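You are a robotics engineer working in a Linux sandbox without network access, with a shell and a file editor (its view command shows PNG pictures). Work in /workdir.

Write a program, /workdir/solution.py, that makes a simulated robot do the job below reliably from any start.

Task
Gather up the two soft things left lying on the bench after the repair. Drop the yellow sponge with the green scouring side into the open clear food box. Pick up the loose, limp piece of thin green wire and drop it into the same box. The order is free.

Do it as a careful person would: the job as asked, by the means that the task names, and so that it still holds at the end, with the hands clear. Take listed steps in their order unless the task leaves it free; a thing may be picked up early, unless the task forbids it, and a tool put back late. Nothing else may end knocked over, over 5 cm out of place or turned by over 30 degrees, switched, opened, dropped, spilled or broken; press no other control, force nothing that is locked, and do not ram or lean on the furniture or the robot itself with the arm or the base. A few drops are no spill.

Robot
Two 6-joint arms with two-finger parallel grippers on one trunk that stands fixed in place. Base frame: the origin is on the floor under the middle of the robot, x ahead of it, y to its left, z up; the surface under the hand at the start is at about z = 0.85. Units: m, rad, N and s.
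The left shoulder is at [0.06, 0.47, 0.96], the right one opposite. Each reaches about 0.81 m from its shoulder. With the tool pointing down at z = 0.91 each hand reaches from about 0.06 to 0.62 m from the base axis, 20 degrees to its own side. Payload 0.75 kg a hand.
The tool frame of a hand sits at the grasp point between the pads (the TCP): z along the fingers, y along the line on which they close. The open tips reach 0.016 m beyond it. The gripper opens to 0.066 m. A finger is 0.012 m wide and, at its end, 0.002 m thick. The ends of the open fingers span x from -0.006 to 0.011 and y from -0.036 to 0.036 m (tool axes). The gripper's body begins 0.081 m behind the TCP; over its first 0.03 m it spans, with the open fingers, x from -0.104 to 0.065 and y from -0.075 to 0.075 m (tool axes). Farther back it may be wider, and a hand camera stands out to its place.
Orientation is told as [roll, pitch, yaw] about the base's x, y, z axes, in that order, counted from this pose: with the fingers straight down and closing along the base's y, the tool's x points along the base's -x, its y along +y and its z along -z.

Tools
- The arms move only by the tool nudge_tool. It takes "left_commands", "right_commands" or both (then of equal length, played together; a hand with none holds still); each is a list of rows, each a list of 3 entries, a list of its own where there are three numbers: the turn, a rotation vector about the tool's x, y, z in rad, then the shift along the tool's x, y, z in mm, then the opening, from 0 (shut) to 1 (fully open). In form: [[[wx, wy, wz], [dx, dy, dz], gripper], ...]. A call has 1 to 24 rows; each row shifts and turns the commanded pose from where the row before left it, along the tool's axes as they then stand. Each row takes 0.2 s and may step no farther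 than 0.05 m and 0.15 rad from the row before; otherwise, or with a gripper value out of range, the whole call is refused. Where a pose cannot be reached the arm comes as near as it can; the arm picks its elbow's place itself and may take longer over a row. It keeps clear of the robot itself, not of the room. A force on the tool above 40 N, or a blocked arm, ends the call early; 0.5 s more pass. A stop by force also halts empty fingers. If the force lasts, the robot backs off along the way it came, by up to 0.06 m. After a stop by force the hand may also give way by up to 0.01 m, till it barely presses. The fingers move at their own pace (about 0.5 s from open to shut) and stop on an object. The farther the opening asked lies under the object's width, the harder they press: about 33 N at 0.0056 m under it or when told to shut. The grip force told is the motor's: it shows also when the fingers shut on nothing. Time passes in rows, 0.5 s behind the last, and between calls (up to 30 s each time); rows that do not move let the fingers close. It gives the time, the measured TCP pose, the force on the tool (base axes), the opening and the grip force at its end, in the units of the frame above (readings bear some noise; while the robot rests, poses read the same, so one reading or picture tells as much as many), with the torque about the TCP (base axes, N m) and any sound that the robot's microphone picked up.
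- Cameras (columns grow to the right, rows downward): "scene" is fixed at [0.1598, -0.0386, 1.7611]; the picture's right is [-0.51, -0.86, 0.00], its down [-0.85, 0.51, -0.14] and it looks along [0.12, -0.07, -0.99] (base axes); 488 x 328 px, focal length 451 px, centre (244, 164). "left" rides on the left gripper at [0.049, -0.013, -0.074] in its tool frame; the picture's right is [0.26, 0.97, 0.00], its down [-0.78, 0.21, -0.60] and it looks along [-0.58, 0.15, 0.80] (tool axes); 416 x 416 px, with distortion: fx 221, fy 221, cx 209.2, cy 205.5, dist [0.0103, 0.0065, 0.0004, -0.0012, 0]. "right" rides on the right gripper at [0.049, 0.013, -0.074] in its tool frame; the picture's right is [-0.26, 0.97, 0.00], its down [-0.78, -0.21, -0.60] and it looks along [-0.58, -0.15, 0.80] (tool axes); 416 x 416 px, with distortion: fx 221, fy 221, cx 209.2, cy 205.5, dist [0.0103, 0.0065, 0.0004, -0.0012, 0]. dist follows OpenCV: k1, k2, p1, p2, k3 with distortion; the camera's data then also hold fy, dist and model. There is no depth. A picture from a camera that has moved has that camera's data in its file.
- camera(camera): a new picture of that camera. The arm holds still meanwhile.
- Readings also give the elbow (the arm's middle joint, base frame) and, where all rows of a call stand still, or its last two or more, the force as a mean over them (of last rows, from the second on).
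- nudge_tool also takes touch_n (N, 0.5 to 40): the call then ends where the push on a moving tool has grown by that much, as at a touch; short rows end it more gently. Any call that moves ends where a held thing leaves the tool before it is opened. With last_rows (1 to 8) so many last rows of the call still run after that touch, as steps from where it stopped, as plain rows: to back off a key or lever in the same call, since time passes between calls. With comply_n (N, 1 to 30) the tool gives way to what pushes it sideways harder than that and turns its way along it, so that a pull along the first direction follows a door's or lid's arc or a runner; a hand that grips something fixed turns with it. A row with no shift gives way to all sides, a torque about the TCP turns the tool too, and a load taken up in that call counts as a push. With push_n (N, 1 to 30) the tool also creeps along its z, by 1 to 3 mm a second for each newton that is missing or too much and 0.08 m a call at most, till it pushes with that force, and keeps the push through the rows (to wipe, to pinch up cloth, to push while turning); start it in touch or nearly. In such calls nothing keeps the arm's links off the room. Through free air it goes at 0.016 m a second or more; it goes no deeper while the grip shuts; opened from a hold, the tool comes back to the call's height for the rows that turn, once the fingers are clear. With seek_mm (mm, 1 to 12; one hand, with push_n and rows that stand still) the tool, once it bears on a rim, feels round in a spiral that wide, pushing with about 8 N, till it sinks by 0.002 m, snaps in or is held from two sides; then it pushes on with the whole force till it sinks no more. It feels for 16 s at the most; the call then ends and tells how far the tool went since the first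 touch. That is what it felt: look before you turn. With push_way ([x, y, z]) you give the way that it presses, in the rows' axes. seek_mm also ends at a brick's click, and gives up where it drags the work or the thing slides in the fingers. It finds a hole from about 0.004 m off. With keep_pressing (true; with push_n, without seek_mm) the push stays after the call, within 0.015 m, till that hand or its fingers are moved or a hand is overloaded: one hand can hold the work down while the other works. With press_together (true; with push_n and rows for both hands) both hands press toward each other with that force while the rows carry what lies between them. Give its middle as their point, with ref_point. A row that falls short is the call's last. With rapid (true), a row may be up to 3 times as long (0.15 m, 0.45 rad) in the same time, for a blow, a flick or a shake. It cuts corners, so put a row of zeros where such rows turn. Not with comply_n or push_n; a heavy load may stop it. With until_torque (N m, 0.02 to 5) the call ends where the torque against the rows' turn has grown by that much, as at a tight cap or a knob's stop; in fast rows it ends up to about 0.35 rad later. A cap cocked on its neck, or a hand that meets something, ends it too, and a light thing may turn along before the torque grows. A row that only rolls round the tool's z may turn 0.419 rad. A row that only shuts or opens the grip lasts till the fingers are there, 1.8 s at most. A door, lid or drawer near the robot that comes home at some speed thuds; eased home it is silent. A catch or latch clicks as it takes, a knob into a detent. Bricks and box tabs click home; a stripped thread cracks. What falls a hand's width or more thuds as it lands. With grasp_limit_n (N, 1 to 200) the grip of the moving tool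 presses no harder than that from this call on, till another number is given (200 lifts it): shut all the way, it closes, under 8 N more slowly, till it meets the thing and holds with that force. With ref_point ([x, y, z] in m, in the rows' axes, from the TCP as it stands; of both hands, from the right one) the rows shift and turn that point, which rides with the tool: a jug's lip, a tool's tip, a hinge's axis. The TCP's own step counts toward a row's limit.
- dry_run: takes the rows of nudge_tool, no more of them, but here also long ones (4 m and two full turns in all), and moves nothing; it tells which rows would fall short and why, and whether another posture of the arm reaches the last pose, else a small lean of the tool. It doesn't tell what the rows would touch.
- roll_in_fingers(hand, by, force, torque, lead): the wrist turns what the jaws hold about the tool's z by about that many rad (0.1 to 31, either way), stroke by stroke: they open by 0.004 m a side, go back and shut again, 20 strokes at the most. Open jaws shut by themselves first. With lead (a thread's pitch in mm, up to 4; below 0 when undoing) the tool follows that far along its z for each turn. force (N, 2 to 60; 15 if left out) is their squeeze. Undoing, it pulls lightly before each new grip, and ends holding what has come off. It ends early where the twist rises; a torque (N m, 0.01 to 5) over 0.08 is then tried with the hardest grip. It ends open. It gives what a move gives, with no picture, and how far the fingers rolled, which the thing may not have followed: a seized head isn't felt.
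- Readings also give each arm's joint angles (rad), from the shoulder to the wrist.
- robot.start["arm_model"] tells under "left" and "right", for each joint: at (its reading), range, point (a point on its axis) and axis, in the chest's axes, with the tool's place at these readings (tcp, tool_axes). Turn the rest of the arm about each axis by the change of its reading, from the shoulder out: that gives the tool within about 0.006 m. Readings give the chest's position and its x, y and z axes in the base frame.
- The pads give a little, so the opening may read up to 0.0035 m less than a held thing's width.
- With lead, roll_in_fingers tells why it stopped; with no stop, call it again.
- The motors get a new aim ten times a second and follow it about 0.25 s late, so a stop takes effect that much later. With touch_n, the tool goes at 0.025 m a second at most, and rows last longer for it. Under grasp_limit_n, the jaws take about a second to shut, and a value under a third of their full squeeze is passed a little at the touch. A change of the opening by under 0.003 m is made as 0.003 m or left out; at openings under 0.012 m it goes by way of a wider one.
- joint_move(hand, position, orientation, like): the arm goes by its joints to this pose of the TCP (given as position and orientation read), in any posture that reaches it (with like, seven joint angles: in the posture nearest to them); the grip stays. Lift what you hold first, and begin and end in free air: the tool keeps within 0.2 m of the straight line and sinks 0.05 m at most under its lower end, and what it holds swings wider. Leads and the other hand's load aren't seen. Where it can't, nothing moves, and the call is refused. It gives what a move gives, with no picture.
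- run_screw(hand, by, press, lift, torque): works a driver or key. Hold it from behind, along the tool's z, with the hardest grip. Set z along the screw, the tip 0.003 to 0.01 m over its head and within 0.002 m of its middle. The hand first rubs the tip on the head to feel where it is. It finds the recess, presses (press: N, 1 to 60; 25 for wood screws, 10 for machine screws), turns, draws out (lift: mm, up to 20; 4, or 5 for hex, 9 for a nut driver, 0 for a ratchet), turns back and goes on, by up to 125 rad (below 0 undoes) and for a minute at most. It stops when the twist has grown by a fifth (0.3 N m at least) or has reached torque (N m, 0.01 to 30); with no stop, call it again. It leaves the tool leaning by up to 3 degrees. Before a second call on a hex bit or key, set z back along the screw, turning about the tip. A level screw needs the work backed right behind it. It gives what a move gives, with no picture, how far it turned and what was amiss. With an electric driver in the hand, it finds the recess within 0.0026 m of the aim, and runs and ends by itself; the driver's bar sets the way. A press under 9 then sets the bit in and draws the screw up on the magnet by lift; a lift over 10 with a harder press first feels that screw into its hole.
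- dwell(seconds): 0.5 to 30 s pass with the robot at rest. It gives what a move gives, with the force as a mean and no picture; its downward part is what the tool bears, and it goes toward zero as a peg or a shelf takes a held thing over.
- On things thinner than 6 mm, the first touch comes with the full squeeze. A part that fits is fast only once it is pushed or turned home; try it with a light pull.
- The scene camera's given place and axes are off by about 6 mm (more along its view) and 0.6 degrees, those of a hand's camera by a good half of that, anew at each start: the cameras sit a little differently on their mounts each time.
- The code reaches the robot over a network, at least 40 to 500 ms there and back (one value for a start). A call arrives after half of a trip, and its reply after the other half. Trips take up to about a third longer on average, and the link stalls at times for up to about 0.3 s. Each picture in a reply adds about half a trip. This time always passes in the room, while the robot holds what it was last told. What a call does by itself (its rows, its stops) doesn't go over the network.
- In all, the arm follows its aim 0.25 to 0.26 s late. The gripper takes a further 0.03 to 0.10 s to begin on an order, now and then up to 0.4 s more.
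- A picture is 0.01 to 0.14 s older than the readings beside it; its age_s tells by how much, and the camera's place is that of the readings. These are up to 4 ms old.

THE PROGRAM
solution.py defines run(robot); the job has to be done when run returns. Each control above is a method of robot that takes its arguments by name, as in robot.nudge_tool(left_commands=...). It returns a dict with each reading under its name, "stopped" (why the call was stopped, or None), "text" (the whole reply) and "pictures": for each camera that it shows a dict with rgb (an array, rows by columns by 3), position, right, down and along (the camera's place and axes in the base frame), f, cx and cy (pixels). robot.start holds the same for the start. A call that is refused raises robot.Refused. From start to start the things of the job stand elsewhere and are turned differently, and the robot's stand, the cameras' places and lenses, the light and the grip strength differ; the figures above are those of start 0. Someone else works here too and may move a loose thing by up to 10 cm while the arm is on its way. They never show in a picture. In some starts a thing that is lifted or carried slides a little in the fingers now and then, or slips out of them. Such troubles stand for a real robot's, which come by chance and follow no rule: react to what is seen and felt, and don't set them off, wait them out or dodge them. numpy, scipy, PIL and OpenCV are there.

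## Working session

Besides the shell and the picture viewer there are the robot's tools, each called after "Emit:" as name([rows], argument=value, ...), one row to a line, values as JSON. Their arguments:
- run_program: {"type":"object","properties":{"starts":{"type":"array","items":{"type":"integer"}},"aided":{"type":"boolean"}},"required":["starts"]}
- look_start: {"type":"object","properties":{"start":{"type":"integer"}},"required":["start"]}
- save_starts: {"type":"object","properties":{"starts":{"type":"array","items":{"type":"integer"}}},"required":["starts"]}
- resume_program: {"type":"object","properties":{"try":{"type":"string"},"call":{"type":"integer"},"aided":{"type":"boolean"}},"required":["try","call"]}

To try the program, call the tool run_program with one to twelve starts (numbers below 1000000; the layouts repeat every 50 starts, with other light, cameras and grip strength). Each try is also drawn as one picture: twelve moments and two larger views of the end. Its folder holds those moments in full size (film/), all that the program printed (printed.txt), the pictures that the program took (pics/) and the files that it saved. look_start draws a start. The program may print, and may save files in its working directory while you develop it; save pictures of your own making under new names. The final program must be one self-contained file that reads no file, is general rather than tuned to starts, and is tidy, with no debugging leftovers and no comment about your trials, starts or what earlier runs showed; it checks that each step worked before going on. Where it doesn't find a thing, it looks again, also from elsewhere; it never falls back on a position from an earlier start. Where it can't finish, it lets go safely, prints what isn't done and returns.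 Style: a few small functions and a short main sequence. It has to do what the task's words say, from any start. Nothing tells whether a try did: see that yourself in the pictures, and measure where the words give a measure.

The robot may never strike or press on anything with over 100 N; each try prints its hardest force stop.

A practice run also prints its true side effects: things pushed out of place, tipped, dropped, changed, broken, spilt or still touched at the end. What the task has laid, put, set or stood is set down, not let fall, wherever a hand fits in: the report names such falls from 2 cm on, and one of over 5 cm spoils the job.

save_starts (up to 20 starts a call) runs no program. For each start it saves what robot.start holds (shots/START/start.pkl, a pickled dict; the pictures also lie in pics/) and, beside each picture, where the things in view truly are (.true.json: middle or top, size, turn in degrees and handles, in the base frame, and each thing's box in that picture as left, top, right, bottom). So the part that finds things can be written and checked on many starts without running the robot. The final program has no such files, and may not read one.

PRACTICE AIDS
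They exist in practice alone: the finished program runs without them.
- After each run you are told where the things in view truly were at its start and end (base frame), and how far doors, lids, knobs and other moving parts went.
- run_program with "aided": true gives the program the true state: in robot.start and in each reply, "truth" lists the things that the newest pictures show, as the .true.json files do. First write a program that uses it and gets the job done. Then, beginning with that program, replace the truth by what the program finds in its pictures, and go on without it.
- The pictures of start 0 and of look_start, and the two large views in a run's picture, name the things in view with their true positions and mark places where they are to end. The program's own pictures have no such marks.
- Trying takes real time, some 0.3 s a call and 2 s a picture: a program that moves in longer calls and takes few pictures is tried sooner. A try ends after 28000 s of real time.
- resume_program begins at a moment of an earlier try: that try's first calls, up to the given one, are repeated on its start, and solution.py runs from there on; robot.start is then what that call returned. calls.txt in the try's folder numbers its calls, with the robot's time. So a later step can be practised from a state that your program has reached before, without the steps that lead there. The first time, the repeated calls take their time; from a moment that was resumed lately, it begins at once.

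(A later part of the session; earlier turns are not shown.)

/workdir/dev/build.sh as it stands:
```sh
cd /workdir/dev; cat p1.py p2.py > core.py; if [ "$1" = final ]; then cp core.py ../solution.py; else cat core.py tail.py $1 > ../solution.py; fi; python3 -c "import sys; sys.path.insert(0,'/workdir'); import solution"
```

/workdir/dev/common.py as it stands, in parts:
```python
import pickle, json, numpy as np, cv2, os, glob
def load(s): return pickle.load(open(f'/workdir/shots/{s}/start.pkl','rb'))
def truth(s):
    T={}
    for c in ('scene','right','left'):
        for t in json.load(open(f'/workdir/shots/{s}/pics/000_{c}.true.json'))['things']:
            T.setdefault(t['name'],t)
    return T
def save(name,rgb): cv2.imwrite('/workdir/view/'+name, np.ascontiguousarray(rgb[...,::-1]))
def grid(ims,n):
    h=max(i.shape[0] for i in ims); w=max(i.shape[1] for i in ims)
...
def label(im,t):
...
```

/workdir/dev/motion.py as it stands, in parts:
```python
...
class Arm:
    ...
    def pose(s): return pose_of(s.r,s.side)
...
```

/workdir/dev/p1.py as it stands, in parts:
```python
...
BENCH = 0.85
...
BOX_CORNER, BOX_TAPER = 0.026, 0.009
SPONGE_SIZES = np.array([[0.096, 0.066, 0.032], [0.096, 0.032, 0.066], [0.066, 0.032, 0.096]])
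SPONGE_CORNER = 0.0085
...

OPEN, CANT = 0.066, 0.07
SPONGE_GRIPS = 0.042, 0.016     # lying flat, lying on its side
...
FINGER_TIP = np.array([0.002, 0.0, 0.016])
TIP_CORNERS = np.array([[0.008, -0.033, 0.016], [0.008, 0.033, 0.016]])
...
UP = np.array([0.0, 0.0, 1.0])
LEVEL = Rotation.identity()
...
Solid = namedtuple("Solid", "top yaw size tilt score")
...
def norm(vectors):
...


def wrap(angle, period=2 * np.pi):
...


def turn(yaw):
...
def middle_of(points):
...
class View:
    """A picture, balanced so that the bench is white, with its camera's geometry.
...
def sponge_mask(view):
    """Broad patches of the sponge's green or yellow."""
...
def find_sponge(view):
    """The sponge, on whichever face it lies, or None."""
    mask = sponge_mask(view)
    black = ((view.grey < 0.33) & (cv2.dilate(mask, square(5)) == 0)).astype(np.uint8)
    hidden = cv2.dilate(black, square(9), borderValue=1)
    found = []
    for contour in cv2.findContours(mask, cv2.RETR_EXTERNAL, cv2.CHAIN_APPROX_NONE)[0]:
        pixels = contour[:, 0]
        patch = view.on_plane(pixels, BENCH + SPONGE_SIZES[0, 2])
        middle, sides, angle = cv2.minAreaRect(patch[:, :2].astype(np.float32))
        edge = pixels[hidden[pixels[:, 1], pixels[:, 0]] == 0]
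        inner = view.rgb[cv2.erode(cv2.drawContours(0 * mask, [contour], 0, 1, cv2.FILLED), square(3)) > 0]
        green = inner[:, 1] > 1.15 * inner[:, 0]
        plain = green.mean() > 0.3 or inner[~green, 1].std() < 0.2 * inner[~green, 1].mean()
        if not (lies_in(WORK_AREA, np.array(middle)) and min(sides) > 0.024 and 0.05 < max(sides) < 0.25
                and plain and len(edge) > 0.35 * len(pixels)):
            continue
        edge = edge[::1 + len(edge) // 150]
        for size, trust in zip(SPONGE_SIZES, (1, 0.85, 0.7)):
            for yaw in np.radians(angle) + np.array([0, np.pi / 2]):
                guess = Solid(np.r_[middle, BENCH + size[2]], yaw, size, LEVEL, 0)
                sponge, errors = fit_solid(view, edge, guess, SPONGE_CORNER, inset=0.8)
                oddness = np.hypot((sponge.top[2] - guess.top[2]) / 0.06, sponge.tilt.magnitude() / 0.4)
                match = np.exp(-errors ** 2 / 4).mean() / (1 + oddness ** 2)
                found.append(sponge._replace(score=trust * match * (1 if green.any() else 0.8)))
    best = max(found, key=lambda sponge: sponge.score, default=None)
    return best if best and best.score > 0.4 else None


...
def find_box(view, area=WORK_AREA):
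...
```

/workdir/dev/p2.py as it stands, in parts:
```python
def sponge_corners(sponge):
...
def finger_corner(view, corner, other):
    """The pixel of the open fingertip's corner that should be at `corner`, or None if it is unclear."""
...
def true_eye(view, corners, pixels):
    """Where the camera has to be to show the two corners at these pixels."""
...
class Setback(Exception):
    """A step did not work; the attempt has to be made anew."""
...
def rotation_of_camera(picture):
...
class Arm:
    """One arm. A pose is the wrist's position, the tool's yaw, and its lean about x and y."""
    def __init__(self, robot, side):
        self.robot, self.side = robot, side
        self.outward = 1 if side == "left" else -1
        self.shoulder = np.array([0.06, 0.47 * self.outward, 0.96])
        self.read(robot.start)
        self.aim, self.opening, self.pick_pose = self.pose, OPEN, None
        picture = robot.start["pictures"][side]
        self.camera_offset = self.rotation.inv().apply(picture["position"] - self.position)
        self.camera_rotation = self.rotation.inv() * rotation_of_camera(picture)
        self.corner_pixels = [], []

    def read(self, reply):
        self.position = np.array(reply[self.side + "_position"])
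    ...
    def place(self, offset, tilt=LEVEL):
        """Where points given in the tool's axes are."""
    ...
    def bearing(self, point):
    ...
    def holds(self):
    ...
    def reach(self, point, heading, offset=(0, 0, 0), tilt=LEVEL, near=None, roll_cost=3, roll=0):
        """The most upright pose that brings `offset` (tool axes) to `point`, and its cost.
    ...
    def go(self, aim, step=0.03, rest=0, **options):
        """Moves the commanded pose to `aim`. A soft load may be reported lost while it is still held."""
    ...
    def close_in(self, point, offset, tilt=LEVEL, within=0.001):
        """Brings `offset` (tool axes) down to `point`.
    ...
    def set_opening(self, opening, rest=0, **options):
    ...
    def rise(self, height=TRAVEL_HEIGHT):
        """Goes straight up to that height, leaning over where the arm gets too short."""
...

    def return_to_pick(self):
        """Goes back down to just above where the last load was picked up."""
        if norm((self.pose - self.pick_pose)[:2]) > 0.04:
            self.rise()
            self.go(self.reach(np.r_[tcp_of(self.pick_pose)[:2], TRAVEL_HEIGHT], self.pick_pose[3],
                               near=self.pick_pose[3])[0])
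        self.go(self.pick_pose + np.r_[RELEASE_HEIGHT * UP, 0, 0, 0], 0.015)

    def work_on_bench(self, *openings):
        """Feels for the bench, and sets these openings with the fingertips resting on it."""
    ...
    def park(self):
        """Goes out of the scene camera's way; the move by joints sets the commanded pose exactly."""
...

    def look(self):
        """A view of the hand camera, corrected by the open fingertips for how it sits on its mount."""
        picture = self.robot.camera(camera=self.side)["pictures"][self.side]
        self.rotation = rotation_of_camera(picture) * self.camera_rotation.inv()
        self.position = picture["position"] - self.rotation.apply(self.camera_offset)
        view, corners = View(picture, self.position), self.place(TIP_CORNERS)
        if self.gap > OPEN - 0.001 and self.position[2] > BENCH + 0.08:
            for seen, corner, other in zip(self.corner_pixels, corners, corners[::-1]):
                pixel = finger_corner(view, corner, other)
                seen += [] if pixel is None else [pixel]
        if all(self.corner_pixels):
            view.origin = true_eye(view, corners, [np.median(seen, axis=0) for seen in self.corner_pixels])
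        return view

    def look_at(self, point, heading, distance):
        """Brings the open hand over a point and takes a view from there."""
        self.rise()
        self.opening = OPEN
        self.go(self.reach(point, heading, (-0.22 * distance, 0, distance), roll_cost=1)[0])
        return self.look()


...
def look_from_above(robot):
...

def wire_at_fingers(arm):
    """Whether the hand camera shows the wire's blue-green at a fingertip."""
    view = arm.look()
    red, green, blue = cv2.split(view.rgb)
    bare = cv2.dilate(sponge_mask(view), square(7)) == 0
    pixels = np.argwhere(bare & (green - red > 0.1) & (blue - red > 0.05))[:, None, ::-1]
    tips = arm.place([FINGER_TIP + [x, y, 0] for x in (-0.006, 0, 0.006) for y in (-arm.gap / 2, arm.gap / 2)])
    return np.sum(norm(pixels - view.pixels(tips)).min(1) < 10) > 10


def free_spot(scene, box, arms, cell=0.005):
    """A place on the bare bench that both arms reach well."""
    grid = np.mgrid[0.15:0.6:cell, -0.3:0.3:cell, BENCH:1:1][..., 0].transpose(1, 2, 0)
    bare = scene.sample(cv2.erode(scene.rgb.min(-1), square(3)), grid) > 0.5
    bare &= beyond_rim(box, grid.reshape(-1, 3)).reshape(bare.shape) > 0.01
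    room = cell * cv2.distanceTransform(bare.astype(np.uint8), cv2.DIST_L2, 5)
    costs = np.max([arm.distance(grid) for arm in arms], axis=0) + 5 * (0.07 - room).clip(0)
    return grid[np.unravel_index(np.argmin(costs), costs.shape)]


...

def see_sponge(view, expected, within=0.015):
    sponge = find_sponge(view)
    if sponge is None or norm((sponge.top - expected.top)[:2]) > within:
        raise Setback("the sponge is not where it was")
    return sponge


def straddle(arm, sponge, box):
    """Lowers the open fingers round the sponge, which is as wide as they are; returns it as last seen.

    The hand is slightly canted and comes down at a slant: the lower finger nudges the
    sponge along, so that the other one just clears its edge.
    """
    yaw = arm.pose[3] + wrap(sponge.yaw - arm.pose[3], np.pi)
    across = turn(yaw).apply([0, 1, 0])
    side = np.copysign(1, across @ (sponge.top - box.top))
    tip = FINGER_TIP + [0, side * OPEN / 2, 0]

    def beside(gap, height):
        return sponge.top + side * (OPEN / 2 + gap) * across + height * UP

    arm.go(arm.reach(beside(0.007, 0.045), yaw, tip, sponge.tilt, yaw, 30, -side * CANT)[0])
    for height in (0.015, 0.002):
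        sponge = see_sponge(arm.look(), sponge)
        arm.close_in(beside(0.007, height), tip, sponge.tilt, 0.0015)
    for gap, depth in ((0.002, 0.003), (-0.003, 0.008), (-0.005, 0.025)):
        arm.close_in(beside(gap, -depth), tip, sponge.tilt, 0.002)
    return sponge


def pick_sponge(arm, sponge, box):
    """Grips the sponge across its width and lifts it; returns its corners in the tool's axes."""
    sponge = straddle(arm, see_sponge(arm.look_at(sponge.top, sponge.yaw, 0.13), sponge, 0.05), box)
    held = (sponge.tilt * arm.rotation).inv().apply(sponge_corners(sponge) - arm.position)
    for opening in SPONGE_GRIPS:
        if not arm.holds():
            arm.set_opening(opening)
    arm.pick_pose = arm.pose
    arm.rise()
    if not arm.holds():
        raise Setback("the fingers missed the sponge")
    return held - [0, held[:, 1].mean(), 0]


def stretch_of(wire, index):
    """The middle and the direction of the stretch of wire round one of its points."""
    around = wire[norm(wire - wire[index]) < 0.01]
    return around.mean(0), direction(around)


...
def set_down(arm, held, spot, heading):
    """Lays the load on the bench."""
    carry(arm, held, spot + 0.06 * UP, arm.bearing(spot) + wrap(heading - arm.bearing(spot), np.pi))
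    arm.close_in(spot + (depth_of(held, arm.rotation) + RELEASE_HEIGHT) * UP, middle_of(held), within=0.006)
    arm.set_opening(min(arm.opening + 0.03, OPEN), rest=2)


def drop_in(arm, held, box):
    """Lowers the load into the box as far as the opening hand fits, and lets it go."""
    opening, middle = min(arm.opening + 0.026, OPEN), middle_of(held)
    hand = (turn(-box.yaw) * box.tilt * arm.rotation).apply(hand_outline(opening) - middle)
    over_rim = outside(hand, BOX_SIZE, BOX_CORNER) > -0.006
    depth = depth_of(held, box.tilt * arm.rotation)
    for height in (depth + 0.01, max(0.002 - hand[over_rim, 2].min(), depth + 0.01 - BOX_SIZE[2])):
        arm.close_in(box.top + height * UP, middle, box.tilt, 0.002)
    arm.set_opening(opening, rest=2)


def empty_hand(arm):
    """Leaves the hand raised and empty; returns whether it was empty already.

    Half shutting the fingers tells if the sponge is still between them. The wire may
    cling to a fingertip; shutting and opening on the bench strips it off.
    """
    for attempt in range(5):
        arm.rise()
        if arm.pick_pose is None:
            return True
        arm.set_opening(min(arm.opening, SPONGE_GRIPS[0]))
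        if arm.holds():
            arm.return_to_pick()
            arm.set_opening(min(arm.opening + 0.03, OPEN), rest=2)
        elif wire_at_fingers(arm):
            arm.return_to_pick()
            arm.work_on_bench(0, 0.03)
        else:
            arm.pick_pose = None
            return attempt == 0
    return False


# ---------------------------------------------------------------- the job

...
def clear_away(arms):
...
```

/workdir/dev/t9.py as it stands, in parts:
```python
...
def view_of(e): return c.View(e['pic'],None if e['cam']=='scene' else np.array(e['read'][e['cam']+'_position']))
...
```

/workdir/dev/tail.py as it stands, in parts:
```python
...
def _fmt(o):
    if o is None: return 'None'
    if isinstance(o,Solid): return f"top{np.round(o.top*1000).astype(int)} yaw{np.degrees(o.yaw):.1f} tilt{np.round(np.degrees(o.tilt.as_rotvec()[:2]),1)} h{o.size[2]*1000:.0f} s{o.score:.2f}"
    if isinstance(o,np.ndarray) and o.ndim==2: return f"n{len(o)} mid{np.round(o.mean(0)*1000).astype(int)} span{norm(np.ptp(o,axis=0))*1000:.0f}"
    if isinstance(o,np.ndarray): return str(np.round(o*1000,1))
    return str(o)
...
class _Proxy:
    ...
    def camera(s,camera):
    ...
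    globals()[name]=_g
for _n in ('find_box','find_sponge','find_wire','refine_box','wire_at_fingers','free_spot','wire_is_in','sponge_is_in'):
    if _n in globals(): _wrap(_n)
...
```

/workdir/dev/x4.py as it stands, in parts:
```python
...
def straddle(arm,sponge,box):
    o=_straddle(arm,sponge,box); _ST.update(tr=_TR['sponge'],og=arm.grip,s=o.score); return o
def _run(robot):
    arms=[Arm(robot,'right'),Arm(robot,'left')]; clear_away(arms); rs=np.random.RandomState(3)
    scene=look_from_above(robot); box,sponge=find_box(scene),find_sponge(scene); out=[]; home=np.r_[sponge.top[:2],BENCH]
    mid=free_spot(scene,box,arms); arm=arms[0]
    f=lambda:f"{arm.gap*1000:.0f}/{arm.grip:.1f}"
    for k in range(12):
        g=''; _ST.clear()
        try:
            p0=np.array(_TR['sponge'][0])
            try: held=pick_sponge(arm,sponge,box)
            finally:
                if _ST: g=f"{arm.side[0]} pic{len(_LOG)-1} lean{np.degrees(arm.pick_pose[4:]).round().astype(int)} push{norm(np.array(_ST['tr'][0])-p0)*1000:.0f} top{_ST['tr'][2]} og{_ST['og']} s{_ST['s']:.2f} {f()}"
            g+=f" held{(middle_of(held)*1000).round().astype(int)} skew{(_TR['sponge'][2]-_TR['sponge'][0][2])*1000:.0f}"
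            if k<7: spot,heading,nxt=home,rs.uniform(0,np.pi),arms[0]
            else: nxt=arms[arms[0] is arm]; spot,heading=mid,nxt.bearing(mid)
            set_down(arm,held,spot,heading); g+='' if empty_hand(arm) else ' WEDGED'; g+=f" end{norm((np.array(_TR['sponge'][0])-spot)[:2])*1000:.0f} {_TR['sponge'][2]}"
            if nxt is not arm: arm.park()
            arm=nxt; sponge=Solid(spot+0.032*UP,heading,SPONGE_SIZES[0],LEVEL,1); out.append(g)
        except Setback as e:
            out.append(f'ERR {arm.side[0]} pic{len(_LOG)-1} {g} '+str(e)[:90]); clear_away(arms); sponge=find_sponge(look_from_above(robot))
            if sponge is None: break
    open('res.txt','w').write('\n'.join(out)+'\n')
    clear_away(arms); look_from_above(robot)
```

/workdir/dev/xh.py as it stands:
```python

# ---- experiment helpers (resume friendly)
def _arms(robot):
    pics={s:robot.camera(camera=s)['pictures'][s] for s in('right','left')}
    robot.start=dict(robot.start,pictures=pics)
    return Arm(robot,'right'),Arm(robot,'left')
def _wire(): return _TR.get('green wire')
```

View /workdir/view/a.png

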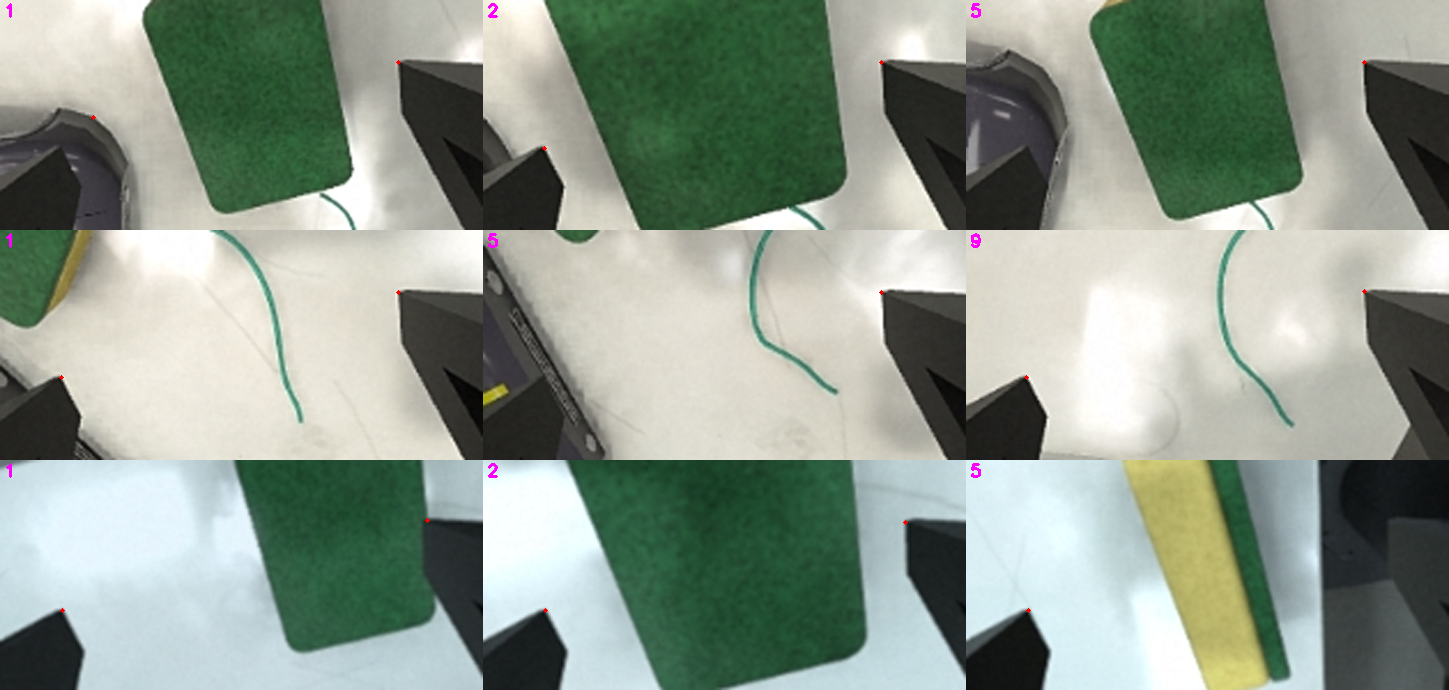

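```bash
cd /workdir/dev; python3 - <<'E'
s=open('p1.py').read()
s=s.replace("SPONGE_SIZES = np.array([[0.096, 0.066, 0.032], [0.096, 0.032, 0.066], [0.066, 0.032, 0.096]])","SPONGE_SIZES = np.array([[0.094, 0.064, 0.032], [0.094, 0.032, 0.064], [0.064, 0.032, 0.094]])").replace("inset=0.8","inset=0.6").replace("OPEN, CANT = 0.066, 0.07","OPEN, CANT = 0.066, 0.1")
open('p1.py','w').write(s)
s=open('p2.py').read()
a=s.index('    def look(self):'); b=s.index('    def look_at(')
s=s[:a]+'''    def view_of(self, picture):
        """A picture of the hand camera, corrected by the open fingertips for how it sits on its mount."""
        self.rotation = rotation_of_camera(picture) * self.camera_rotation.inv()
        self.position = picture["position"] - self.rotation.apply(self.camera_offset)
        view, corners = View(picture, self.position), self.place(TIP_CORNERS)
        if self.gap > OPEN - 0.001 and self.position[2] > BENCH + 0.08:
            for seen, corner, other in zip(self.corner_pixels, corners, corners[::-1]):
                pixel = finger_corner(view, corner, other)
                seen += [] if pixel is None else [pixel]
                seen.sort(key=lambda pixel: pixel[1])
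        if all(self.corner_pixels):
            view.origin = true_eye(view, corners, [seen[len(seen) // 2] for seen in self.corner_pixels])
        return view

    def look(self):
        return self.view_of(self.robot.camera(camera=self.side)["pictures"][self.side])

'''+s[b:]
s=s.replace('''        self.corner_pixels = [], []
''','''        self.corner_pixels = [], []
        self.view_of(picture)
''')
a=s.index('def straddle'); b=s.index('def pick_sponge')
s=s[:a]+'''def straddle(arm, sponge, box):
    """Lowers the open fingers round the sponge, which is as wide as they are; returns it as last seen.

    The hand is slightly canted: the lower finger nudges the sponge along, so that the
    other one just clears its edge.
    """
    yaw = arm.pose[3] + wrap(sponge.yaw - arm.pose[3], np.pi)
    across = turn(yaw).apply([0, 1, 0])
    side = np.copysign(1, across @ (sponge.top - box.top))
    tip = FINGER_TIP + [0, side * OPEN / 2, 0]

    def beside(gap, height):
        top = np.r_[sponge.top[:2], (sponge.top[2] + BENCH + sponge.size[2]) / 2]
        return top + side * (OPEN / 2 + gap) * across + height * UP

    arm.go(arm.reach(beside(0.003, 0.045), yaw, tip, sponge.tilt, yaw, 30, -side * CANT)[0])
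    for height in (0.015, -0.004):
        sponge = see_sponge(arm.look(), sponge)
        arm.close_in(beside(0.003, height), tip, sponge.tilt, 0.0015)
    for gap, height in ((-0.003, -0.004), (-0.004, -0.014)):
        arm.close_in(beside(gap, height), tip, sponge.tilt, 0.0015)
    arm.pick_pose = arm.pose
    if sponge.size[1] > SPONGE_GRIPS[0]:
        before, sponge = sponge, see_sponge(arm.look(), sponge)
        if sponge.score < 0.75 or (sponge.tilt * before.tilt.inv()).magnitude() > 0.08:
            raise Setback("a finger has caught the sponge's edge")
    arm.close_in(beside(-0.001, -0.026), tip, sponge.tilt, 0.002)
    return sponge


'''+s[b:]
open('p2.py','w').write(s)
s=open('x4.py').read()
s=s.replace("s{_ST['s']:.2f} {f()}","s{_ST['s']:.2f} z{_ST['z']:.0f} {f()}").replace("s=o.score)","s=o.score,z=o.top[2]*1000)")
open('x4.py','w').write(s)
E
sh build.sh "xh.py x4.py"
```

```text
(no output)
```

Emit:
run_program(starts=[2,16,17], aided=true)

```text
start 2: the program ran to its end; ended at 341 s after 314 calls; force stops 0; side effects: none; picture: runs/030_start2/film.png
truly, at the start (base frame, m): sponge middle [0.357, -0.137, 0.866]; food box middle [0.471, 0.025, 0.88], turned 51.0 degrees; green wire middle [0.563, -0.118, 0.851]
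truly, at the end (base frame, m): sponge middle [0.426, 0.134, 0.866]; food box middle [0.471, 0.025, 0.88], turned 51.0 degrees; green wire middle [0.563, -0.118, 0.851]
truly, parts that move: front left wheel turns from 0 (shut) to 360 (open) degrees: -0 at the start, -0 to -0 on the way, -0 at the end; servo lead turns from 0 (shut) to 50 (open) degrees: -0 at the start, -0 to -0 on the way, -0 at the end; suspension arm turns from 0 (shut) to 7 (open) degrees: -0 at the start, -0 to -0 on the way, -0 at the end; servo lead turns from 0 (shut) to 50 (open) degrees: -0 at the start, -0 to -0 on the way, -0 at the end; servo lead turns from 0 (shut) to 50 (open) degrees: 0 at the start, 0 to 0 on the way, 0 at the end; servo lead turns from 0 (shut) to 50 (open) degrees: -0 at the start, -0 to -0 on the way, -0 at the end; throttle slider slides from 0 (shut) to 40 (open) mm: -0 at the start, -0 to -0 on the way, -0 at the end; pickup wheel turns from 0 (shut) to 360 (open) degrees: -0 at the start, -0 to -0 on the way, -0 at the end

start 16: the program ran to its end; ended at 387 s after 310 calls; force stops 0; side effects: none; picture: runs/030_start16/film.png
truly, at the start (base frame, m): sponge middle [0.562, -0.335, 0.866]; food box middle [0.518, 0.024, 0.88], turned -172.0 degrees; green wire middle [0.563, -0.218, 0.851]
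truly, at the end (base frame, m): sponge middle [0.388, -0.08, 0.866]; food box middle [0.518, 0.024, 0.88], turned -172.0 degrees; green wire middle [0.563, -0.218, 0.851]
truly, parts that move: servo lead turns from 0 (shut) to 50 (open) degrees: -0 at the start, -0 to -0 on the way, -0 at the end; front left wheel turns from 0 (shut) to 360 (open) degrees: -0 at the start, -0 to -0 on the way, -0 at the end; transmitter power switch slides from 0 (shut) to 12 (open) mm: 0 at the start, 0 to 0 on the way, 0 at the end; suspension arm turns from 0 (shut) to 7 (open) degrees: -0 at the start, -0 to -0 on the way, -0 at the end; rear left wheel turns from 0 (shut) to 360 (open) degrees: -0 at the start, -0 to -0 on the way, -0 at the end; steering wheel turns from 0 (shut) to 90 (open) degrees: 45 at the start, 45 to 45 on the way, 45 at the end; motor fan turns from 0 (shut) to 360 (open) degrees: -0 at the start, -0 to -0 on the way, -0 at the end; suspension arm turns from 0 (shut) to 7 (open) degrees: -0 at the start, -0 to -0 on the way, -0 at the end

start 17: the program ran to its end; ended at 280 s after 258 calls; force stops 0; side effects: sponge is still touched; picture: runs/030_start17/film.png
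truly, at the start (base frame, m): sponge middle [0.332, -0.184, 0.866]; food box middle [0.391, 0.098, 0.88], turned -14.0 degrees; green wire middle [0.513, -0.118, 0.851]
truly, at the end (base frame, m): sponge middle [0.235, 0.562, 1.06]; food box middle [0.391, 0.098, 0.88], turned -14.0 degrees; green wire middle [0.513, -0.118, 0.851]; throttle slider middle [0.587, -0.492, 0.892], slid to -0.0 (shut 0.0, open 0.04); transmitter power switch middle [0.595, -0.538, 0.892], slid to 0.0 (shut 0.0, open 0.012); steering wheel middle [0.607, -0.6, 0.894], turned to 45.0 degrees (shut 0.0, open 90.0)
truly, parts that move: throttle slider slides from 0 (shut) to 40 (open) mm: -0 at the start, -0 to -0 on the way, -0 at the end; transmitter power switch slides from 0 (shut) to 12 (open) mm: 0 at the start, 0 to 0 on the way, 0 at the end; steering wheel turns from 0 (shut) to 90 (open) degrees: 45 at the start, 45 to 45 on the way, 45 at the end; front left wheel turns from 0 (shut) to 360 (open) degrees: -0 at the start, -0 to -0 on the way, -0 at the end; servo lead turns from 0 (shut) to 50 (open) degrees: -0 at the start, -0 to -0 on the way, -0 at the end; servo lead turns from 0 (shut) to 50 (open) degrees: 0 at the start, 0 to 0 on the way, 0 at the end; suspension arm turns from 0 (shut) to 7 (open) degrees: -0 at the start, -0 to -0 on the way, -0 at the end; servo lead turns from 0 (shut) to 50 (open) degrees: -0 at the start, -0 to -0 on the way, -0 at the end
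```

```bash
cd /workdir; for s in 2 16 17; do echo == $s; cat runs/030_start$s/res.txt; done
```

```text
== 2
r pic4 lean[-1 -6] push5 top0.882 og0.0 s0.92 z881 44/5.7 held[ 3  0 11] skew18 end4 0.882
r pic9 lean[ 1 -7] push5 top0.882 og0.3 s0.94 z881 43/5.6 held[ 0  0 10] skew19 end6 0.882
r pic14 lean[ 4 -6] push6 top0.882 og0.1 s0.92 z881 43/5.5 held[ 2  0 12] skew18 end4 0.882
r pic19 lean[4 7] push3 top0.882 og0.1 s0.94 z881 44/5.3 held[ 1  0 12] skew18 end4 0.882
r pic24 lean[ 0 -6] push5 top0.882 og0.1 s0.93 z882 44/5.6 held[ 2  0 11] skew18 end7 0.882
r pic29 lean[ 7 -3] push4 top0.882 og0.1 s0.92 z881 44/5.0 held[ 2  0 13] skew18 end9 0.882
r pic34 lean[7 1] push4 top0.882 og0.5 s0.95 z881 44/5.9 held[ 2  0 11] skew18 end1 0.882
r pic39 lean[7 4] push4 top0.882 og0.7 s0.94 z881 43/5.5 held[ 2  0 12] skew18 end38 0.882
l pic44 lean[-4  7] push5 top0.885 og0.0 s0.91 z877 42/2.7 held[ 3  0 16] skew25 end3 0.882
ERR r pic49  the sponge is not where it was
ERR r pic55  the sponge is not where it was
ERR r pic61  the sponge is not where it was
== 16
r pic4 lean[1 9] push5 top0.882 og0.1 s0.91 z882 40/5.7 held[ 2  0 11] skew21 end3 0.882
r pic9 lean[ 2 -9] push4 top0.882 og0.0 s0.92 z882 43/5.7 held[ 3  0 12] skew19 end2 0.882
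r pic14 lean[ 8 -9] push5 top0.882 og0.7 s0.91 z884 40/6.0 held[ 0  0 10] skew19 end4 0.882
r pic19 lean[7 7] push4 top0.882 og0.0 s0.92 z883 41/6.3 held[3 0 9] skew22 end5 0.882
ERR r pic24  a finger has caught the sponge's edge
r pic30 lean[2 8] push3 top0.882 og0.4 s0.94 z882 43/6.6 held[3 0 8] skew21 end27 0.882
ERR r pic35  a finger has caught the sponge's edge
r pic41 lean[  4 -11] push6 top0.882 og0.0 s0.89 z883 40/6.3 held[ 2  0 11] skew18 end4 0.882
ERR l pic46  a finger has caught the sponge's edge
ERR l pic52  a finger has caught the sponge's edge
ERR l pic58  a finger has caught the sponge's edge
ERR l pic64  a finger has caught the sponge's edge
== 17
r pic4 lean[ 8 -2] push3 top0.882 og0.0 s0.96 z881 43/6.5 held[ 2  0 11] skew19 end4 0.882
r pic9 lean[ 1 -8] push4 top0.882 og0.0 s0.92 z881 43/5.5 held[ 2  0 12] skew19 end6 0.882
r pic14 lean[ 5 -6] push5 top0.882 og0.0 s0.95 z881 43/6.2 held[ 2  0 11] skew18 end4 0.882
r pic19 lean[7 7] push4 top0.882 og0.0 s0.92 z880 44/5.3 held[ 3  0 13] skew18 end3 0.882
r pic24 lean[ 0 -8] push5 top0.882 og0.1 s0.93 z881 43/5.7 held[ 2  0 10] skew19 end7 0.882
r pic29 lean[11 -2] push7 top0.89 og0.7 s0.89 z882 42/2.8 held[ 3  0 13] skew31 end25 0.882
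r pic34 lean[10 -4] push4 top0.882 og0.1 s0.90 z881 43/5.2 held[ 2  0 12] skew19 end7 0.882
r pic39 lean[8 4] push4 top0.882 og0.0 s0.93 z881 43/5.6 held[ 2  0 12] skew19 end4 0.882
l pic44 lean[ -6 -12] push4 top0.882 og0.0 s0.91 z884 44/6.1 held[ 0  0 11] skew22 end7 0.964
ERR r pic46  the sponge is not where it was
```

```bash
cd /workdir; f(){ awk "/ PIC $2 /{p=1} p{print; n++} n>=$3{exit}" runs/030_start$1/notes.txt | cut -c1-120; echo; }; f 17 44 36; f 16 23 14;  f 16 34 14; f 16 44 22; f 2 47 22; cd dev; python3 - <<'E'
from common import *
ims=[]
for run,i in (('17',45),('16',24),('16',35),('16',46),('16',52),('2',48),('2',49),('2',55)):
    e=pickle.load(open(f'/workdir/runs/030_start{run}/log.pkl','rb'))[i]; ims.append(label(cv2.resize(e['pic']['rgb'],None,fx=.8,fy=.8,interpolation=cv2.INTER_AREA),f'{run}:{i}'))
save('a.png',grid(ims,4))
E
```

```text
237 PIC 44 left straddle<straddle
     find_sponge top[347 -42 884] yaw114.3 tilt[1.  0.1] h32 s0.91
238 t250.0 l close_in<straddle [345.3 -42.1 882.6] [  8 -11 -65] Fz 5.5 gap 0.0661 0.1  
239 t250.8 l close_in<straddle [344.9 -42.  878.7] [  8 -11 -64] Fz 6.8 gap 0.0661 0.0  
240 t252.8 l set_opening<pick_sponge [345.2 -41.1 877. ] [  8 -11 -64] Fz -1.8 gap 0.0437 5.5 stopped in row 1 (left han
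      TRUE sponge (0.35, -0.037, 0.866) 0.883
241 t255.0 l rise<pick_sponge [345.5 -40.7 974.8] [  0 -14 -63] Fz -7.8 gap 0.0437 6.1  
      TRUE sponge (0.349, -0.039, 0.961) 0.983
242 t257.3 l carry<set_down [344.1 -32.6 976.9] [   7  -12 -119] Fz -5.1 gap 0.0437 6.0  
      TRUE sponge (0.347, -0.031, 0.963) 0.981
243 t259.1 l close_in<set_down [345.8 -34.6 925. ] [   8  -12 -120] Fz 5.9 gap 0.0437 6.0  
      TRUE sponge (0.349, -0.033, 0.911) 0.93
244 t260.3 l close_in<set_down [345.1 -33.  903.8] [   8  -12 -120] Fz 5.6 gap 0.0437 6.0  
      TRUE sponge (0.348, -0.031, 0.89) 0.908
245 t261.1 l close_in<set_down [344.  -33.1 896.3] [   8  -12 -120] Fz 4.7 gap 0.0437 5.4  
      TRUE sponge (0.347, -0.031, 0.882) 0.901
246 t262.0 l close_in<set_down [343.6 -33.  892.9] [   7  -12 -120] Fz 2.2 gap 0.0437 5.9  
      TRUE sponge (0.346, -0.031, 0.879) 0.898
247 t263.4 l set_opening<set_down [344.5 -32.4 891. ] [   7  -12 -120] Fz 3.9 gap 0.0657 0.9  
      TRUE sponge (0.348, -0.03, 0.866) 0.882
248 t265.6 l rise<empty_hand [344.9 -28.5 976.3] [  10   -5 -119] Fz -7.9 gap 0.0657 0.1  
      TRUE sponge (0.356, -0.032, 0.936) 0.966
249 t266.6 l set_opening<empty_hand [345.  -28.8 977.7] [  10   -5 -119] Fz -2.4 gap 0.0414 0.1  
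      TRUE sponge (0.347, -0.028, 0.934) 0.965
250 PIC 45 left wire_at_fingers<empty_hand
      TRUE sponge (0.348, -0.029, 0.932) 0.964
     wire_at_fingers False
251 t270.6 l park [ 237.5  561.5 1096.3] [ -1  -1 -18] Fz -9.8 gap 0.0657 0.1  
      TRUE sponge (0.237, 0.565, 1.057) 1.087
252 t271.5 l park [ 239.   559.6 1096.8] [ -1   0 -18] Fz -1.4 gap 0.0657 0.0  
      TRUE sponge (0.237, 0.564, 1.057) 1.089
253 t275.7 r look_at<pick_sponge [ 328.2  -62.3 1004.6] [-1  1 56] Fz -8.0 gap 0.0661 0.0  
      TRUE sponge (0.236, 0.563, 1.059) 1.092
254 PIC 46 right look_at<pick_sponge
     find_sponge None
255 t279.1 r park<clear_away [ 238.9 -555.  1095.2] [ 0  0 18] Fz -11.6 gap 0.0661 0.2  

130 PIC 23 right straddle<straddle
     find_sponge top[ 570 -334  883] yaw90.8 tilt[-3.9 -0.3] h32 s0.93
131 t158.7 r close_in<straddle [ 573.5 -331.4  903.9] [ 5 -5 91] Fz 5.2 gap 0.0659 0.0  
132 t159.7 r close_in<straddle [ 574.3 -331.4  897.7] [ 5 -5 91] Fz 6.3 gap 0.0659 0.1  
133 t160.7 r close_in<straddle [ 569.1 -332.7  893.5] [ 6 -5 91] Fz 1.4 gap 0.0659 0.2  
      TRUE sponge (0.567, -0.333, 0.869) 0.888
134 t161.6 r close_in<straddle [ 567.2 -332.4  893. ] [ 7 -5 91] Fz 2.3 gap 0.0659 0.0  
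      TRUE sponge (0.565, -0.333, 0.869) 0.888
135 t162.6 r close_in<straddle [ 567.8 -331.2  890.9] [ 7 -5 91] Fz 7.4 gap 0.0659 0.4  
      TRUE sponge (0.566, -0.332, 0.868) 0.887
136 t163.6 r close_in<straddle [ 567.7 -331.5  888. ] [ 7 -5 91] Fz 7.0 gap 0.0659 0.6  
      TRUE sponge (0.566, -0.332, 0.868) 0.886
137 PIC 24 right straddle<straddle
     find_sponge top[ 564 -332  885] yaw92.2 tilt[-3.8  4.9] h32 s0.82

178 PIC 34 right straddle<straddle
     find_sponge top[ 552 -356  883] yaw155.6 tilt[-4.4  0.6] h32 s0.94
179 t216.7 r close_in<straddle [ 554.  -359.9  902.2] [  5   4 -24] Fz 5.7 gap 0.0659 0.2  
180 t217.7 r close_in<straddle [ 552.8 -360.   895.1] [  5   4 -24] Fz 3.7 gap 0.0659 0.0  
181 t218.7 r close_in<straddle [ 554.9 -356.6  894. ] [  6   4 -24] Fz 5.2 gap 0.0659 0.1  
      TRUE sponge (0.553, -0.354, 0.869) 0.888
182 t219.9 r close_in<straddle [ 555.4 -355.3  893.8] [  7   4 -24] Fz 4.6 gap 0.0659 0.1  
      TRUE sponge (0.553, -0.354, 0.87) 0.891
183 t220.8 r close_in<straddle [ 557.7 -354.   890. ] [  7   3 -24] Fz 5.8 gap 0.0659 0.1  
      TRUE sponge (0.554, -0.353, 0.87) 0.89
184 t221.8 r close_in<straddle [ 556.7 -354.4  887.7] [  7   4 -24] Fz 4.6 gap 0.0659 0.0  
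      TRUE sponge (0.554, -0.353, 0.869) 0.888
185 PIC 35 right straddle<straddle
      TRUE sponge (0.553, -0.353, 0.868) 0.887

228 PIC 44 left straddle<straddle
     find_sponge top[409 -86 881] yaw120.0 tilt[-0.3 -0.4] h32 s0.95
229 t284.9 l close_in<straddle [402.1 -85.3 925.5] [  6 -29 -60] Fz 6.2 gap 0.0659 0.1  
230 t285.9 l close_in<straddle [401.2 -83.5 916.2] [  6 -28 -60] Fz 5.7 gap 0.0659 0.1  
231 PIC 45 left straddle<straddle
     find_sponge top[408 -86 881] yaw120.1 tilt[-0.3  0.1] h32 s0.89
232 t287.6 l close_in<straddle [400.9 -81.9 899.4] [  6 -28 -59] Fz 5.3 gap 0.0659 0.0  
233 t288.5 l close_in<straddle [401.3 -81.5 895.7] [  6 -28 -59] Fz 5.7 gap 0.0659 0.1  
234 t289.5 l close_in<straddle [403.6 -79.1 893.5] [  7 -27 -60] Fz 5.3 gap 0.0659 0.2  
      TRUE sponge (0.41, -0.086, 0.869) 0.888
235 t290.5 l close_in<straddle [404.7 -78.7 893.5] [  7 -27 -60] Fz -0.9 gap 0.0659 0.0  
      TRUE sponge (0.41, -0.086, 0.87) 0.89
236 t291.4 l close_in<straddle [406.6 -78.7 890.4] [  8 -28 -60] Fz 6.4 gap 0.0659 0.1  
      TRUE sponge (0.411, -0.086, 0.869) 0.888
237 t292.4 l close_in<straddle [405.7 -79.2 889. ] [  8 -28 -60] Fz 7.0 gap 0.0659 0.1  
      TRUE sponge (0.411, -0.087, 0.869) 0.888
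238 t293.4 l close_in<straddle [405.6 -79.  886.6] [  8 -28 -60] Fz 7.3 gap 0.0659 0.1  
      TRUE sponge (0.411, -0.086, 0.869) 0.888
239 PIC 46 left straddle<straddle
     find_sponge top[416 -88 878] yaw122.2 tilt[ 1.  -6.6] h32 s0.42
240 t296.1 l rise<empty_hand [405.8 -77.8 955.9] [  1 -30 -55] Fz -8.0 gap 0.0659 0.0  
      TRUE sponge (0.406, -0.086, 0.866) 0.882

253 PIC 47 right straddle<straddle
     find_sponge top[420 140 880] yaw58.2 tilt[ 1.  -2.8] h32 s0.82
254 t274.9 r close_in<straddle [409.3 134.6 924.1] [ -6 -43  59] Fz 6.3 gap 0.0659 0.1  
255 t275.7 r close_in<straddle [409.9 132.2 914.4] [ -6 -43  58] Fz 6.0 gap 0.0659 0.1  
256 t276.4 r close_in<straddle [408.9 131.9 909.8] [ -6 -43  58] Fz 2.3 gap 0.0659 0.0  
257 PIC 48 right straddle<straddle
     find_sponge top[423 140 881] yaw57.0 tilt[ 2.2 -8. ] h32 s0.48
258 t277.5 r close_in<straddle [408.7 132.2 900.6] [ -6 -43  58] Fz 6.3 gap 0.0659 0.1  
259 t278.3 r close_in<straddle [410.4 131.2 894.3] [ -7 -43  59] Fz 2.8 gap 0.0659 0.0  
260 t279.0 r close_in<straddle [413.8 129.3 894.1] [ -8 -43  59] Fz 2.7 gap 0.0659 0.0  
      TRUE sponge (0.418, 0.14, 0.866) 0.882
261 t279.8 r close_in<straddle [415.  129.5 891.9] [ -9 -43  60] Fz 5.3 gap 0.0659 0.0  
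      TRUE sponge (0.418, 0.139, 0.866) 0.882
262 t280.6 r close_in<straddle [416.1 128.3 888. ] [-10 -43  60] Fz 6.3 gap 0.0659 0.1  
      TRUE sponge (0.42, 0.139, 0.866) 0.882
263 t281.4 r close_in<straddle [415.5 127.6 885. ] [-10 -43  60] Fz 6.2 gap 0.0659 0.0  
      TRUE sponge (0.42, 0.138, 0.866) 0.882
264 PIC 49 right straddle<straddle
     find_sponge None
265 t283.7 r rise<empty_hand [414.8 127.8 954.7] [  5 -43  48] Fz -8.3 gap 0.0659 0.1  
      TRUE sponge (0.419, 0.138, 0.866) 0.882
266 t284.6 r set_opening<empty_hand [415.4 128.7 958.2] [  6 -43  48] Fz -1.9 gap 0.0421 0.0  
```

View /workdir/view/a.png

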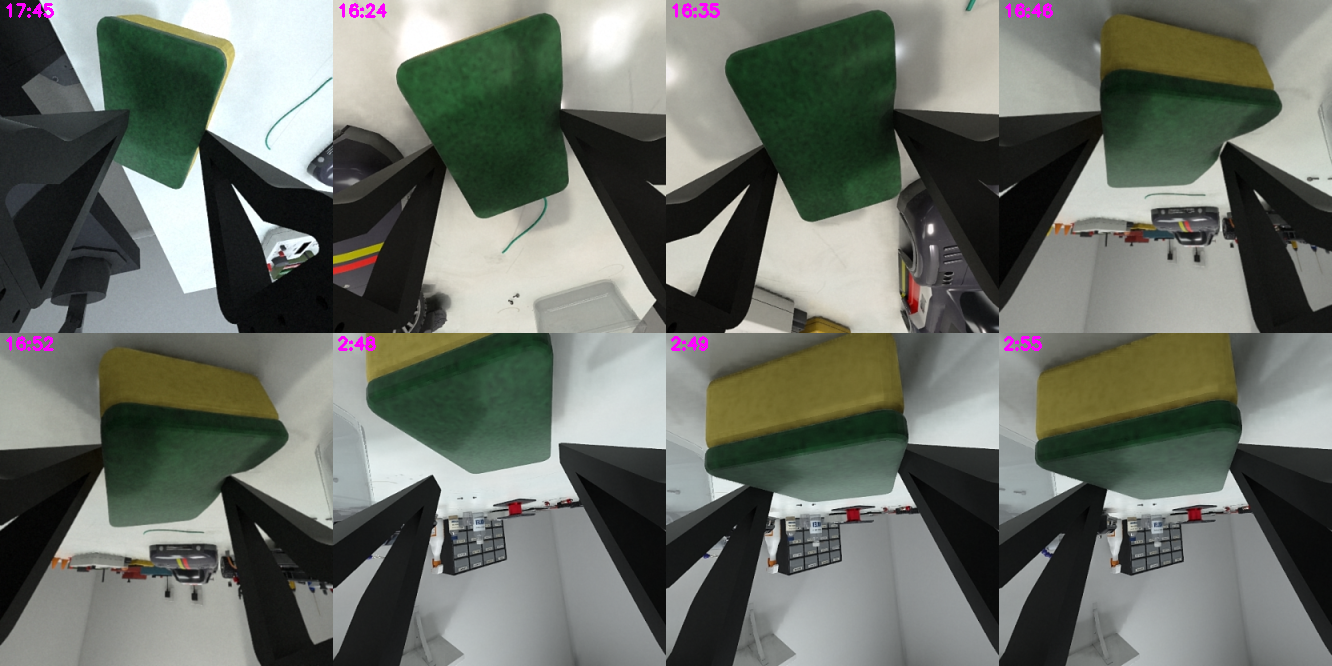

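```bash
cd /workdir/dev; grep "^240 " ../runs/030_start17/notes.txt | cut -c1-400; python3 - <<'E'
s=open('p2.py').read()
a=s.index('def wire_at_fingers'); b=s.index('def free_spot')
s=s[:a]+'''def colour_at_tips(arm):
    """For each fingertip, whether the hand camera shows the sponge or the wire's blue-green at it."""
    view = arm.look()
    red, green, blue = cv2.split(view.rgb)
    pixels = np.argwhere(sponge_mask(view) | ((green - red > 0.1) & (blue - red > 0.05)))[:, None, ::-1]
    tips = [arm.place([FINGER_TIP + [x, y, 0] for x in (-0.006, 0, 0.006)]) for y in (-arm.gap / 2, arm.gap / 2)]
    return np.array([np.sum(norm(pixels - view.pixels(tip)).min(1) < 10) > 10 for tip in tips])


def load_clings(arm):
    """Whether something stays at a fingertip while the hand swings forward."""
    tips, aim = colour_at_tips(arm), arm.aim
    if tips.any():
        arm.go(aim - [0, 0, 0, 0, 0, 0.35], 0.02)
        tips &= colour_at_tips(arm)
        arm.go(aim, 0.02)
    return tips.any()


'''+s[b:]
a=s.index('def see_sponge'); b=s.index('def stretch_of')
s=s[:a]+'''def follow_sponge(view, sponge):
    """The sponge as this view shows it, if it shows it clearly, else as it was seen before."""
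    seen = find_sponge(view)
    if seen is None or seen.score < 0.75:
        return sponge
    if norm((seen.top - sponge.top)[:2]) > 0.02:
        raise Setback("the sponge has been moved")
    return seen


def straddle(arm, sponge, side, depth):
    """Brings the open fingertips down past the edges of the sponge, which is as wide as they are.

    The hand is slightly canted: the finger on `side` goes down first, by `depth`, and
    nudges the sponge along, so that the other one just clears its edge.
    """
    yaw = arm.pose[3] + wrap(sponge.yaw - arm.pose[3], np.pi)
    tip = FINGER_TIP + [0, side * OPEN / 2, 0]

    def beside(gap, height):
        top = (sponge.top[2] + BENCH + sponge.size[2]) / 2 + 0.008 * abs(arm.rotation.apply([1, 0, 0])[2])
        return np.r_[sponge.top[:2], top] + turn(yaw).apply([0, side * (OPEN / 2 + gap), height])

    def canted(height):
        return arm.reach(beside(0.003, height), yaw, tip, sponge.tilt, yaw, 30, -side * CANT)[0]

    arm.go(canted(0.05), 0.02)
    sponge = follow_sponge(arm.look(), sponge)
    for height in (0.035, 0.02):
        arm.go(arm.aim + canted(height) - arm.pose)
    sponge = follow_sponge(arm.look(), sponge)
    for gap, height in ((0.003, -depth), (-0.003, -depth), (-0.004, -0.014)):
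        arm.close_in(beside(gap, height), tip, sponge.tilt, 0.0015)
    return sponge


def edge_caught(view, sponge):
    """Whether a finger has dented or tipped the flat-lying sponge."""
    seen = find_sponge(view)
    level = seen and seen.score > 0.75 and (seen.tilt * sponge.tilt.inv()).magnitude() < 0.08
    return sponge.size[1] > SPONGE_GRIPS[0] and not level


def pick_sponge(arm, sponge, box):
    """Grips the sponge across its width and lifts it; returns its corners in the tool's axes."""
    expected, sponge = sponge, find_sponge(arm.look_at(sponge.top, sponge.yaw, 0.13))
    if sponge is None or norm((sponge.top - expected.top)[:2]) > 0.05:
        raise Setback("the sponge is not where it was")
    away = np.copysign(1, arm.rotation.apply([0, 1, 0]) @ (sponge.top - box.top))
    for side, depth in ((away, 0.0035), (-away, 0.001), (away, 0.006)):
        sponge = straddle(arm, sponge, side, depth)
        arm.note_pick(SPONGE_GRIPS[0])
        if not edge_caught(arm.look(), sponge):
            break
    arm.close_in(arm.place((0, 0, 0.011)), (0, 0, 0), within=0.002)
    held = (sponge.tilt * arm.rotation).inv().apply(sponge_corners(sponge) - arm.position)
    for opening in SPONGE_GRIPS:
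        if not arm.holds():
            arm.note_pick(opening)
            arm.set_opening(opening)
    arm.rise()
    if not arm.holds():
        raise Setback("the fingers missed the sponge")
    return held - [0, held[:, 1].mean(), 0]


'''+s[b:]
s=s.replace('''    arm.pick_pose = arm.pose
    arm.rise()
    if not wire_at_fingers(arm):''','''    arm.note_pick(0)
    arm.rise()
    if not colour_at_tips(arm).any():''')
s=s.replace('''    def return_to_pick(self):''','''    def note_pick(self, grip):
        self.pick_pose, self.pick_grip = self.pose, grip

    def return_to_pick(self):''')
s=s.replace("self.aim, self.opening, self.pick_pose = self.pose, OPEN, None","self.aim, self.opening = self.pose, OPEN\n        self.pick_pose = self.pick_grip = None")
a=s.index('def empty_hand'); b=s.index('# ---------------------------------------------------------------- the job')
s=s[:a]+'''def empty_hand(arm):
    """Leaves the hand raised and empty; returns whether it was empty already.

    What is still held is put back. What clings to a finger is stripped off by
    shutting and opening on the bench.
    """
    for attempt in range(5):
        arm.rise()
        if arm.pick_pose is None or not (arm.holds() or load_clings(arm)):
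            arm.pick_pose = None
            return attempt == 0
        arm.return_to_pick()
        if arm.holds():
            arm.set_opening(arm.release_opening(), rest=2)
        else:
            arm.work_on_bench(arm.pick_grip, arm.release_opening())
    return False


'''+s[b:]
s=s.replace('''    def return_to_pick(self):''','''    def release_opening(self):
        return min(self.pick_grip + 0.028, OPEN)

    def return_to_pick(self):''')
s=s.replace("    arm.set_opening(min(arm.opening + 0.03, OPEN), rest=2)\n","    arm.set_opening(arm.release_opening(), rest=2)\n")
s=s.replace("opening, middle = min(arm.opening + 0.026, OPEN), middle_of(held)","opening, middle = arm.release_opening(), middle_of(held)")
open('p2.py','w').write(s)
s=open('p1.py').read().replace("OPEN, CANT = 0.066, 0.1","OPEN, CANT = 0.066, 0.105"); open('p1.py','w').write(s)
s=open('tail.py').read().replace("'wire_at_fingers'","'colour_at_tips'").replace("if isinstance(o,np.ndarray): return","if isinstance(o,np.ndarray) and o.dtype!=bool: return"); open('tail.py','w').write(s)
open('x4.py','w').write('''
_straddle=straddle; _ST=[]; _CI=[]; _close_in=Arm.close_in
def _ci(self,point,offset,tilt=LEVEL,within=0.001):
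    _close_in(self,point,offset,tilt,within)
    z=[(882-1000*self.place([[x,y,.016] for x in(-.006,.011)],tilt)[:,2].min()) for y in(-.033,.033)]
    _CI.append((max(z),min(z),_TR['sponge'][2]))
Arm.close_in=_ci
def straddle(arm,sponge,side,depth):
    _CI.clear(); o=_straddle(arm,sponge,side,depth)
    _ST.append(f"({_CI[0][0]:.0f},{_CI[0][1]:.0f}>{_CI[1][0]:.0f},{_CI[1][1]:.0f}>{_CI[2][0]:.0f},{_CI[2][1]:.0f} t{(_CI[1][2]-.882)*1000:.0f},{(_CI[2][2]-.882)*1000:.0f})"); return o
def _run(robot):
    arms=[Arm(robot,'right'),Arm(robot,'left')]; clear_away(arms); rs=np.random.RandomState(3)
    scene=look_from_above(robot); box,sponge=find_box(scene),find_sponge(scene); out=[]; home=np.r_[sponge.top[:2],BENCH]
    mid=free_spot(scene,box,arms); arm=arms[0]
    f=lambda:f"{arm.gap*1000:.0f}/{arm.grip:.1f}"
    for k in range(12):
        g=''; _ST.clear()
        try:
            try: held=pick_sponge(arm,sponge,box)
            finally:
                if _ST: g=f"{arm.side[0]}{len(_LOG)-1} p{np.degrees(norm(arm.pick_pose[4:])):.0f} {''.join(_ST)} t{(_CI[-1][2]-.882)*1000:.0f} {f()}"
            g+=f" h{middle_of(held)[2]*1000:.0f} sk{(_TR['sponge'][2]-_TR['sponge'][0][2])*1000:.0f}"
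            if k<7: spot,heading,nxt=home,rs.uniform(0,np.pi),arms[0]
            else: nxt=arms[arms[0] is arm]; spot,heading=mid,nxt.bearing(mid)
            set_down(arm,held,spot,heading); g+='' if empty_hand(arm) else ' WEDGED'; g+=f" end{norm((np.array(_TR['sponge'][0])-spot)[:2])*1000:.0f} t{(_TR['sponge'][2]-.882)*1000:.0f}"
            if nxt is not arm: arm.park()
            arm=nxt; sponge=Solid(spot+0.032*UP,heading,SPONGE_SIZES[0],LEVEL,1); out.append(g)
        except Setback as e:
            out.append(f'ERR {arm.side[0]} pic{len(_LOG)-1} {g} '+str(e)[:90]); clear_away(arms); sponge=find_sponge(look_from_above(robot))
            if sponge is None: break
    open('res.txt','w').write('\\n'.join(out)+'\\n')
    clear_away(arms); look_from_above(robot)
''')
E
sh build.sh "xh.py x4.py"
```

```text
240 t252.8 l set_opening<pick_sponge [345.2 -41.1 877. ] [  8 -11 -64] Fz -1.8 gap 0.0437 5.5 stopped in row 1 (left hand): the held thing left the tool; the commanded pose is now the measured one ['stopped in row 1 (left hand): the held thing left the tool; the commanded pose is now the measured one']
```

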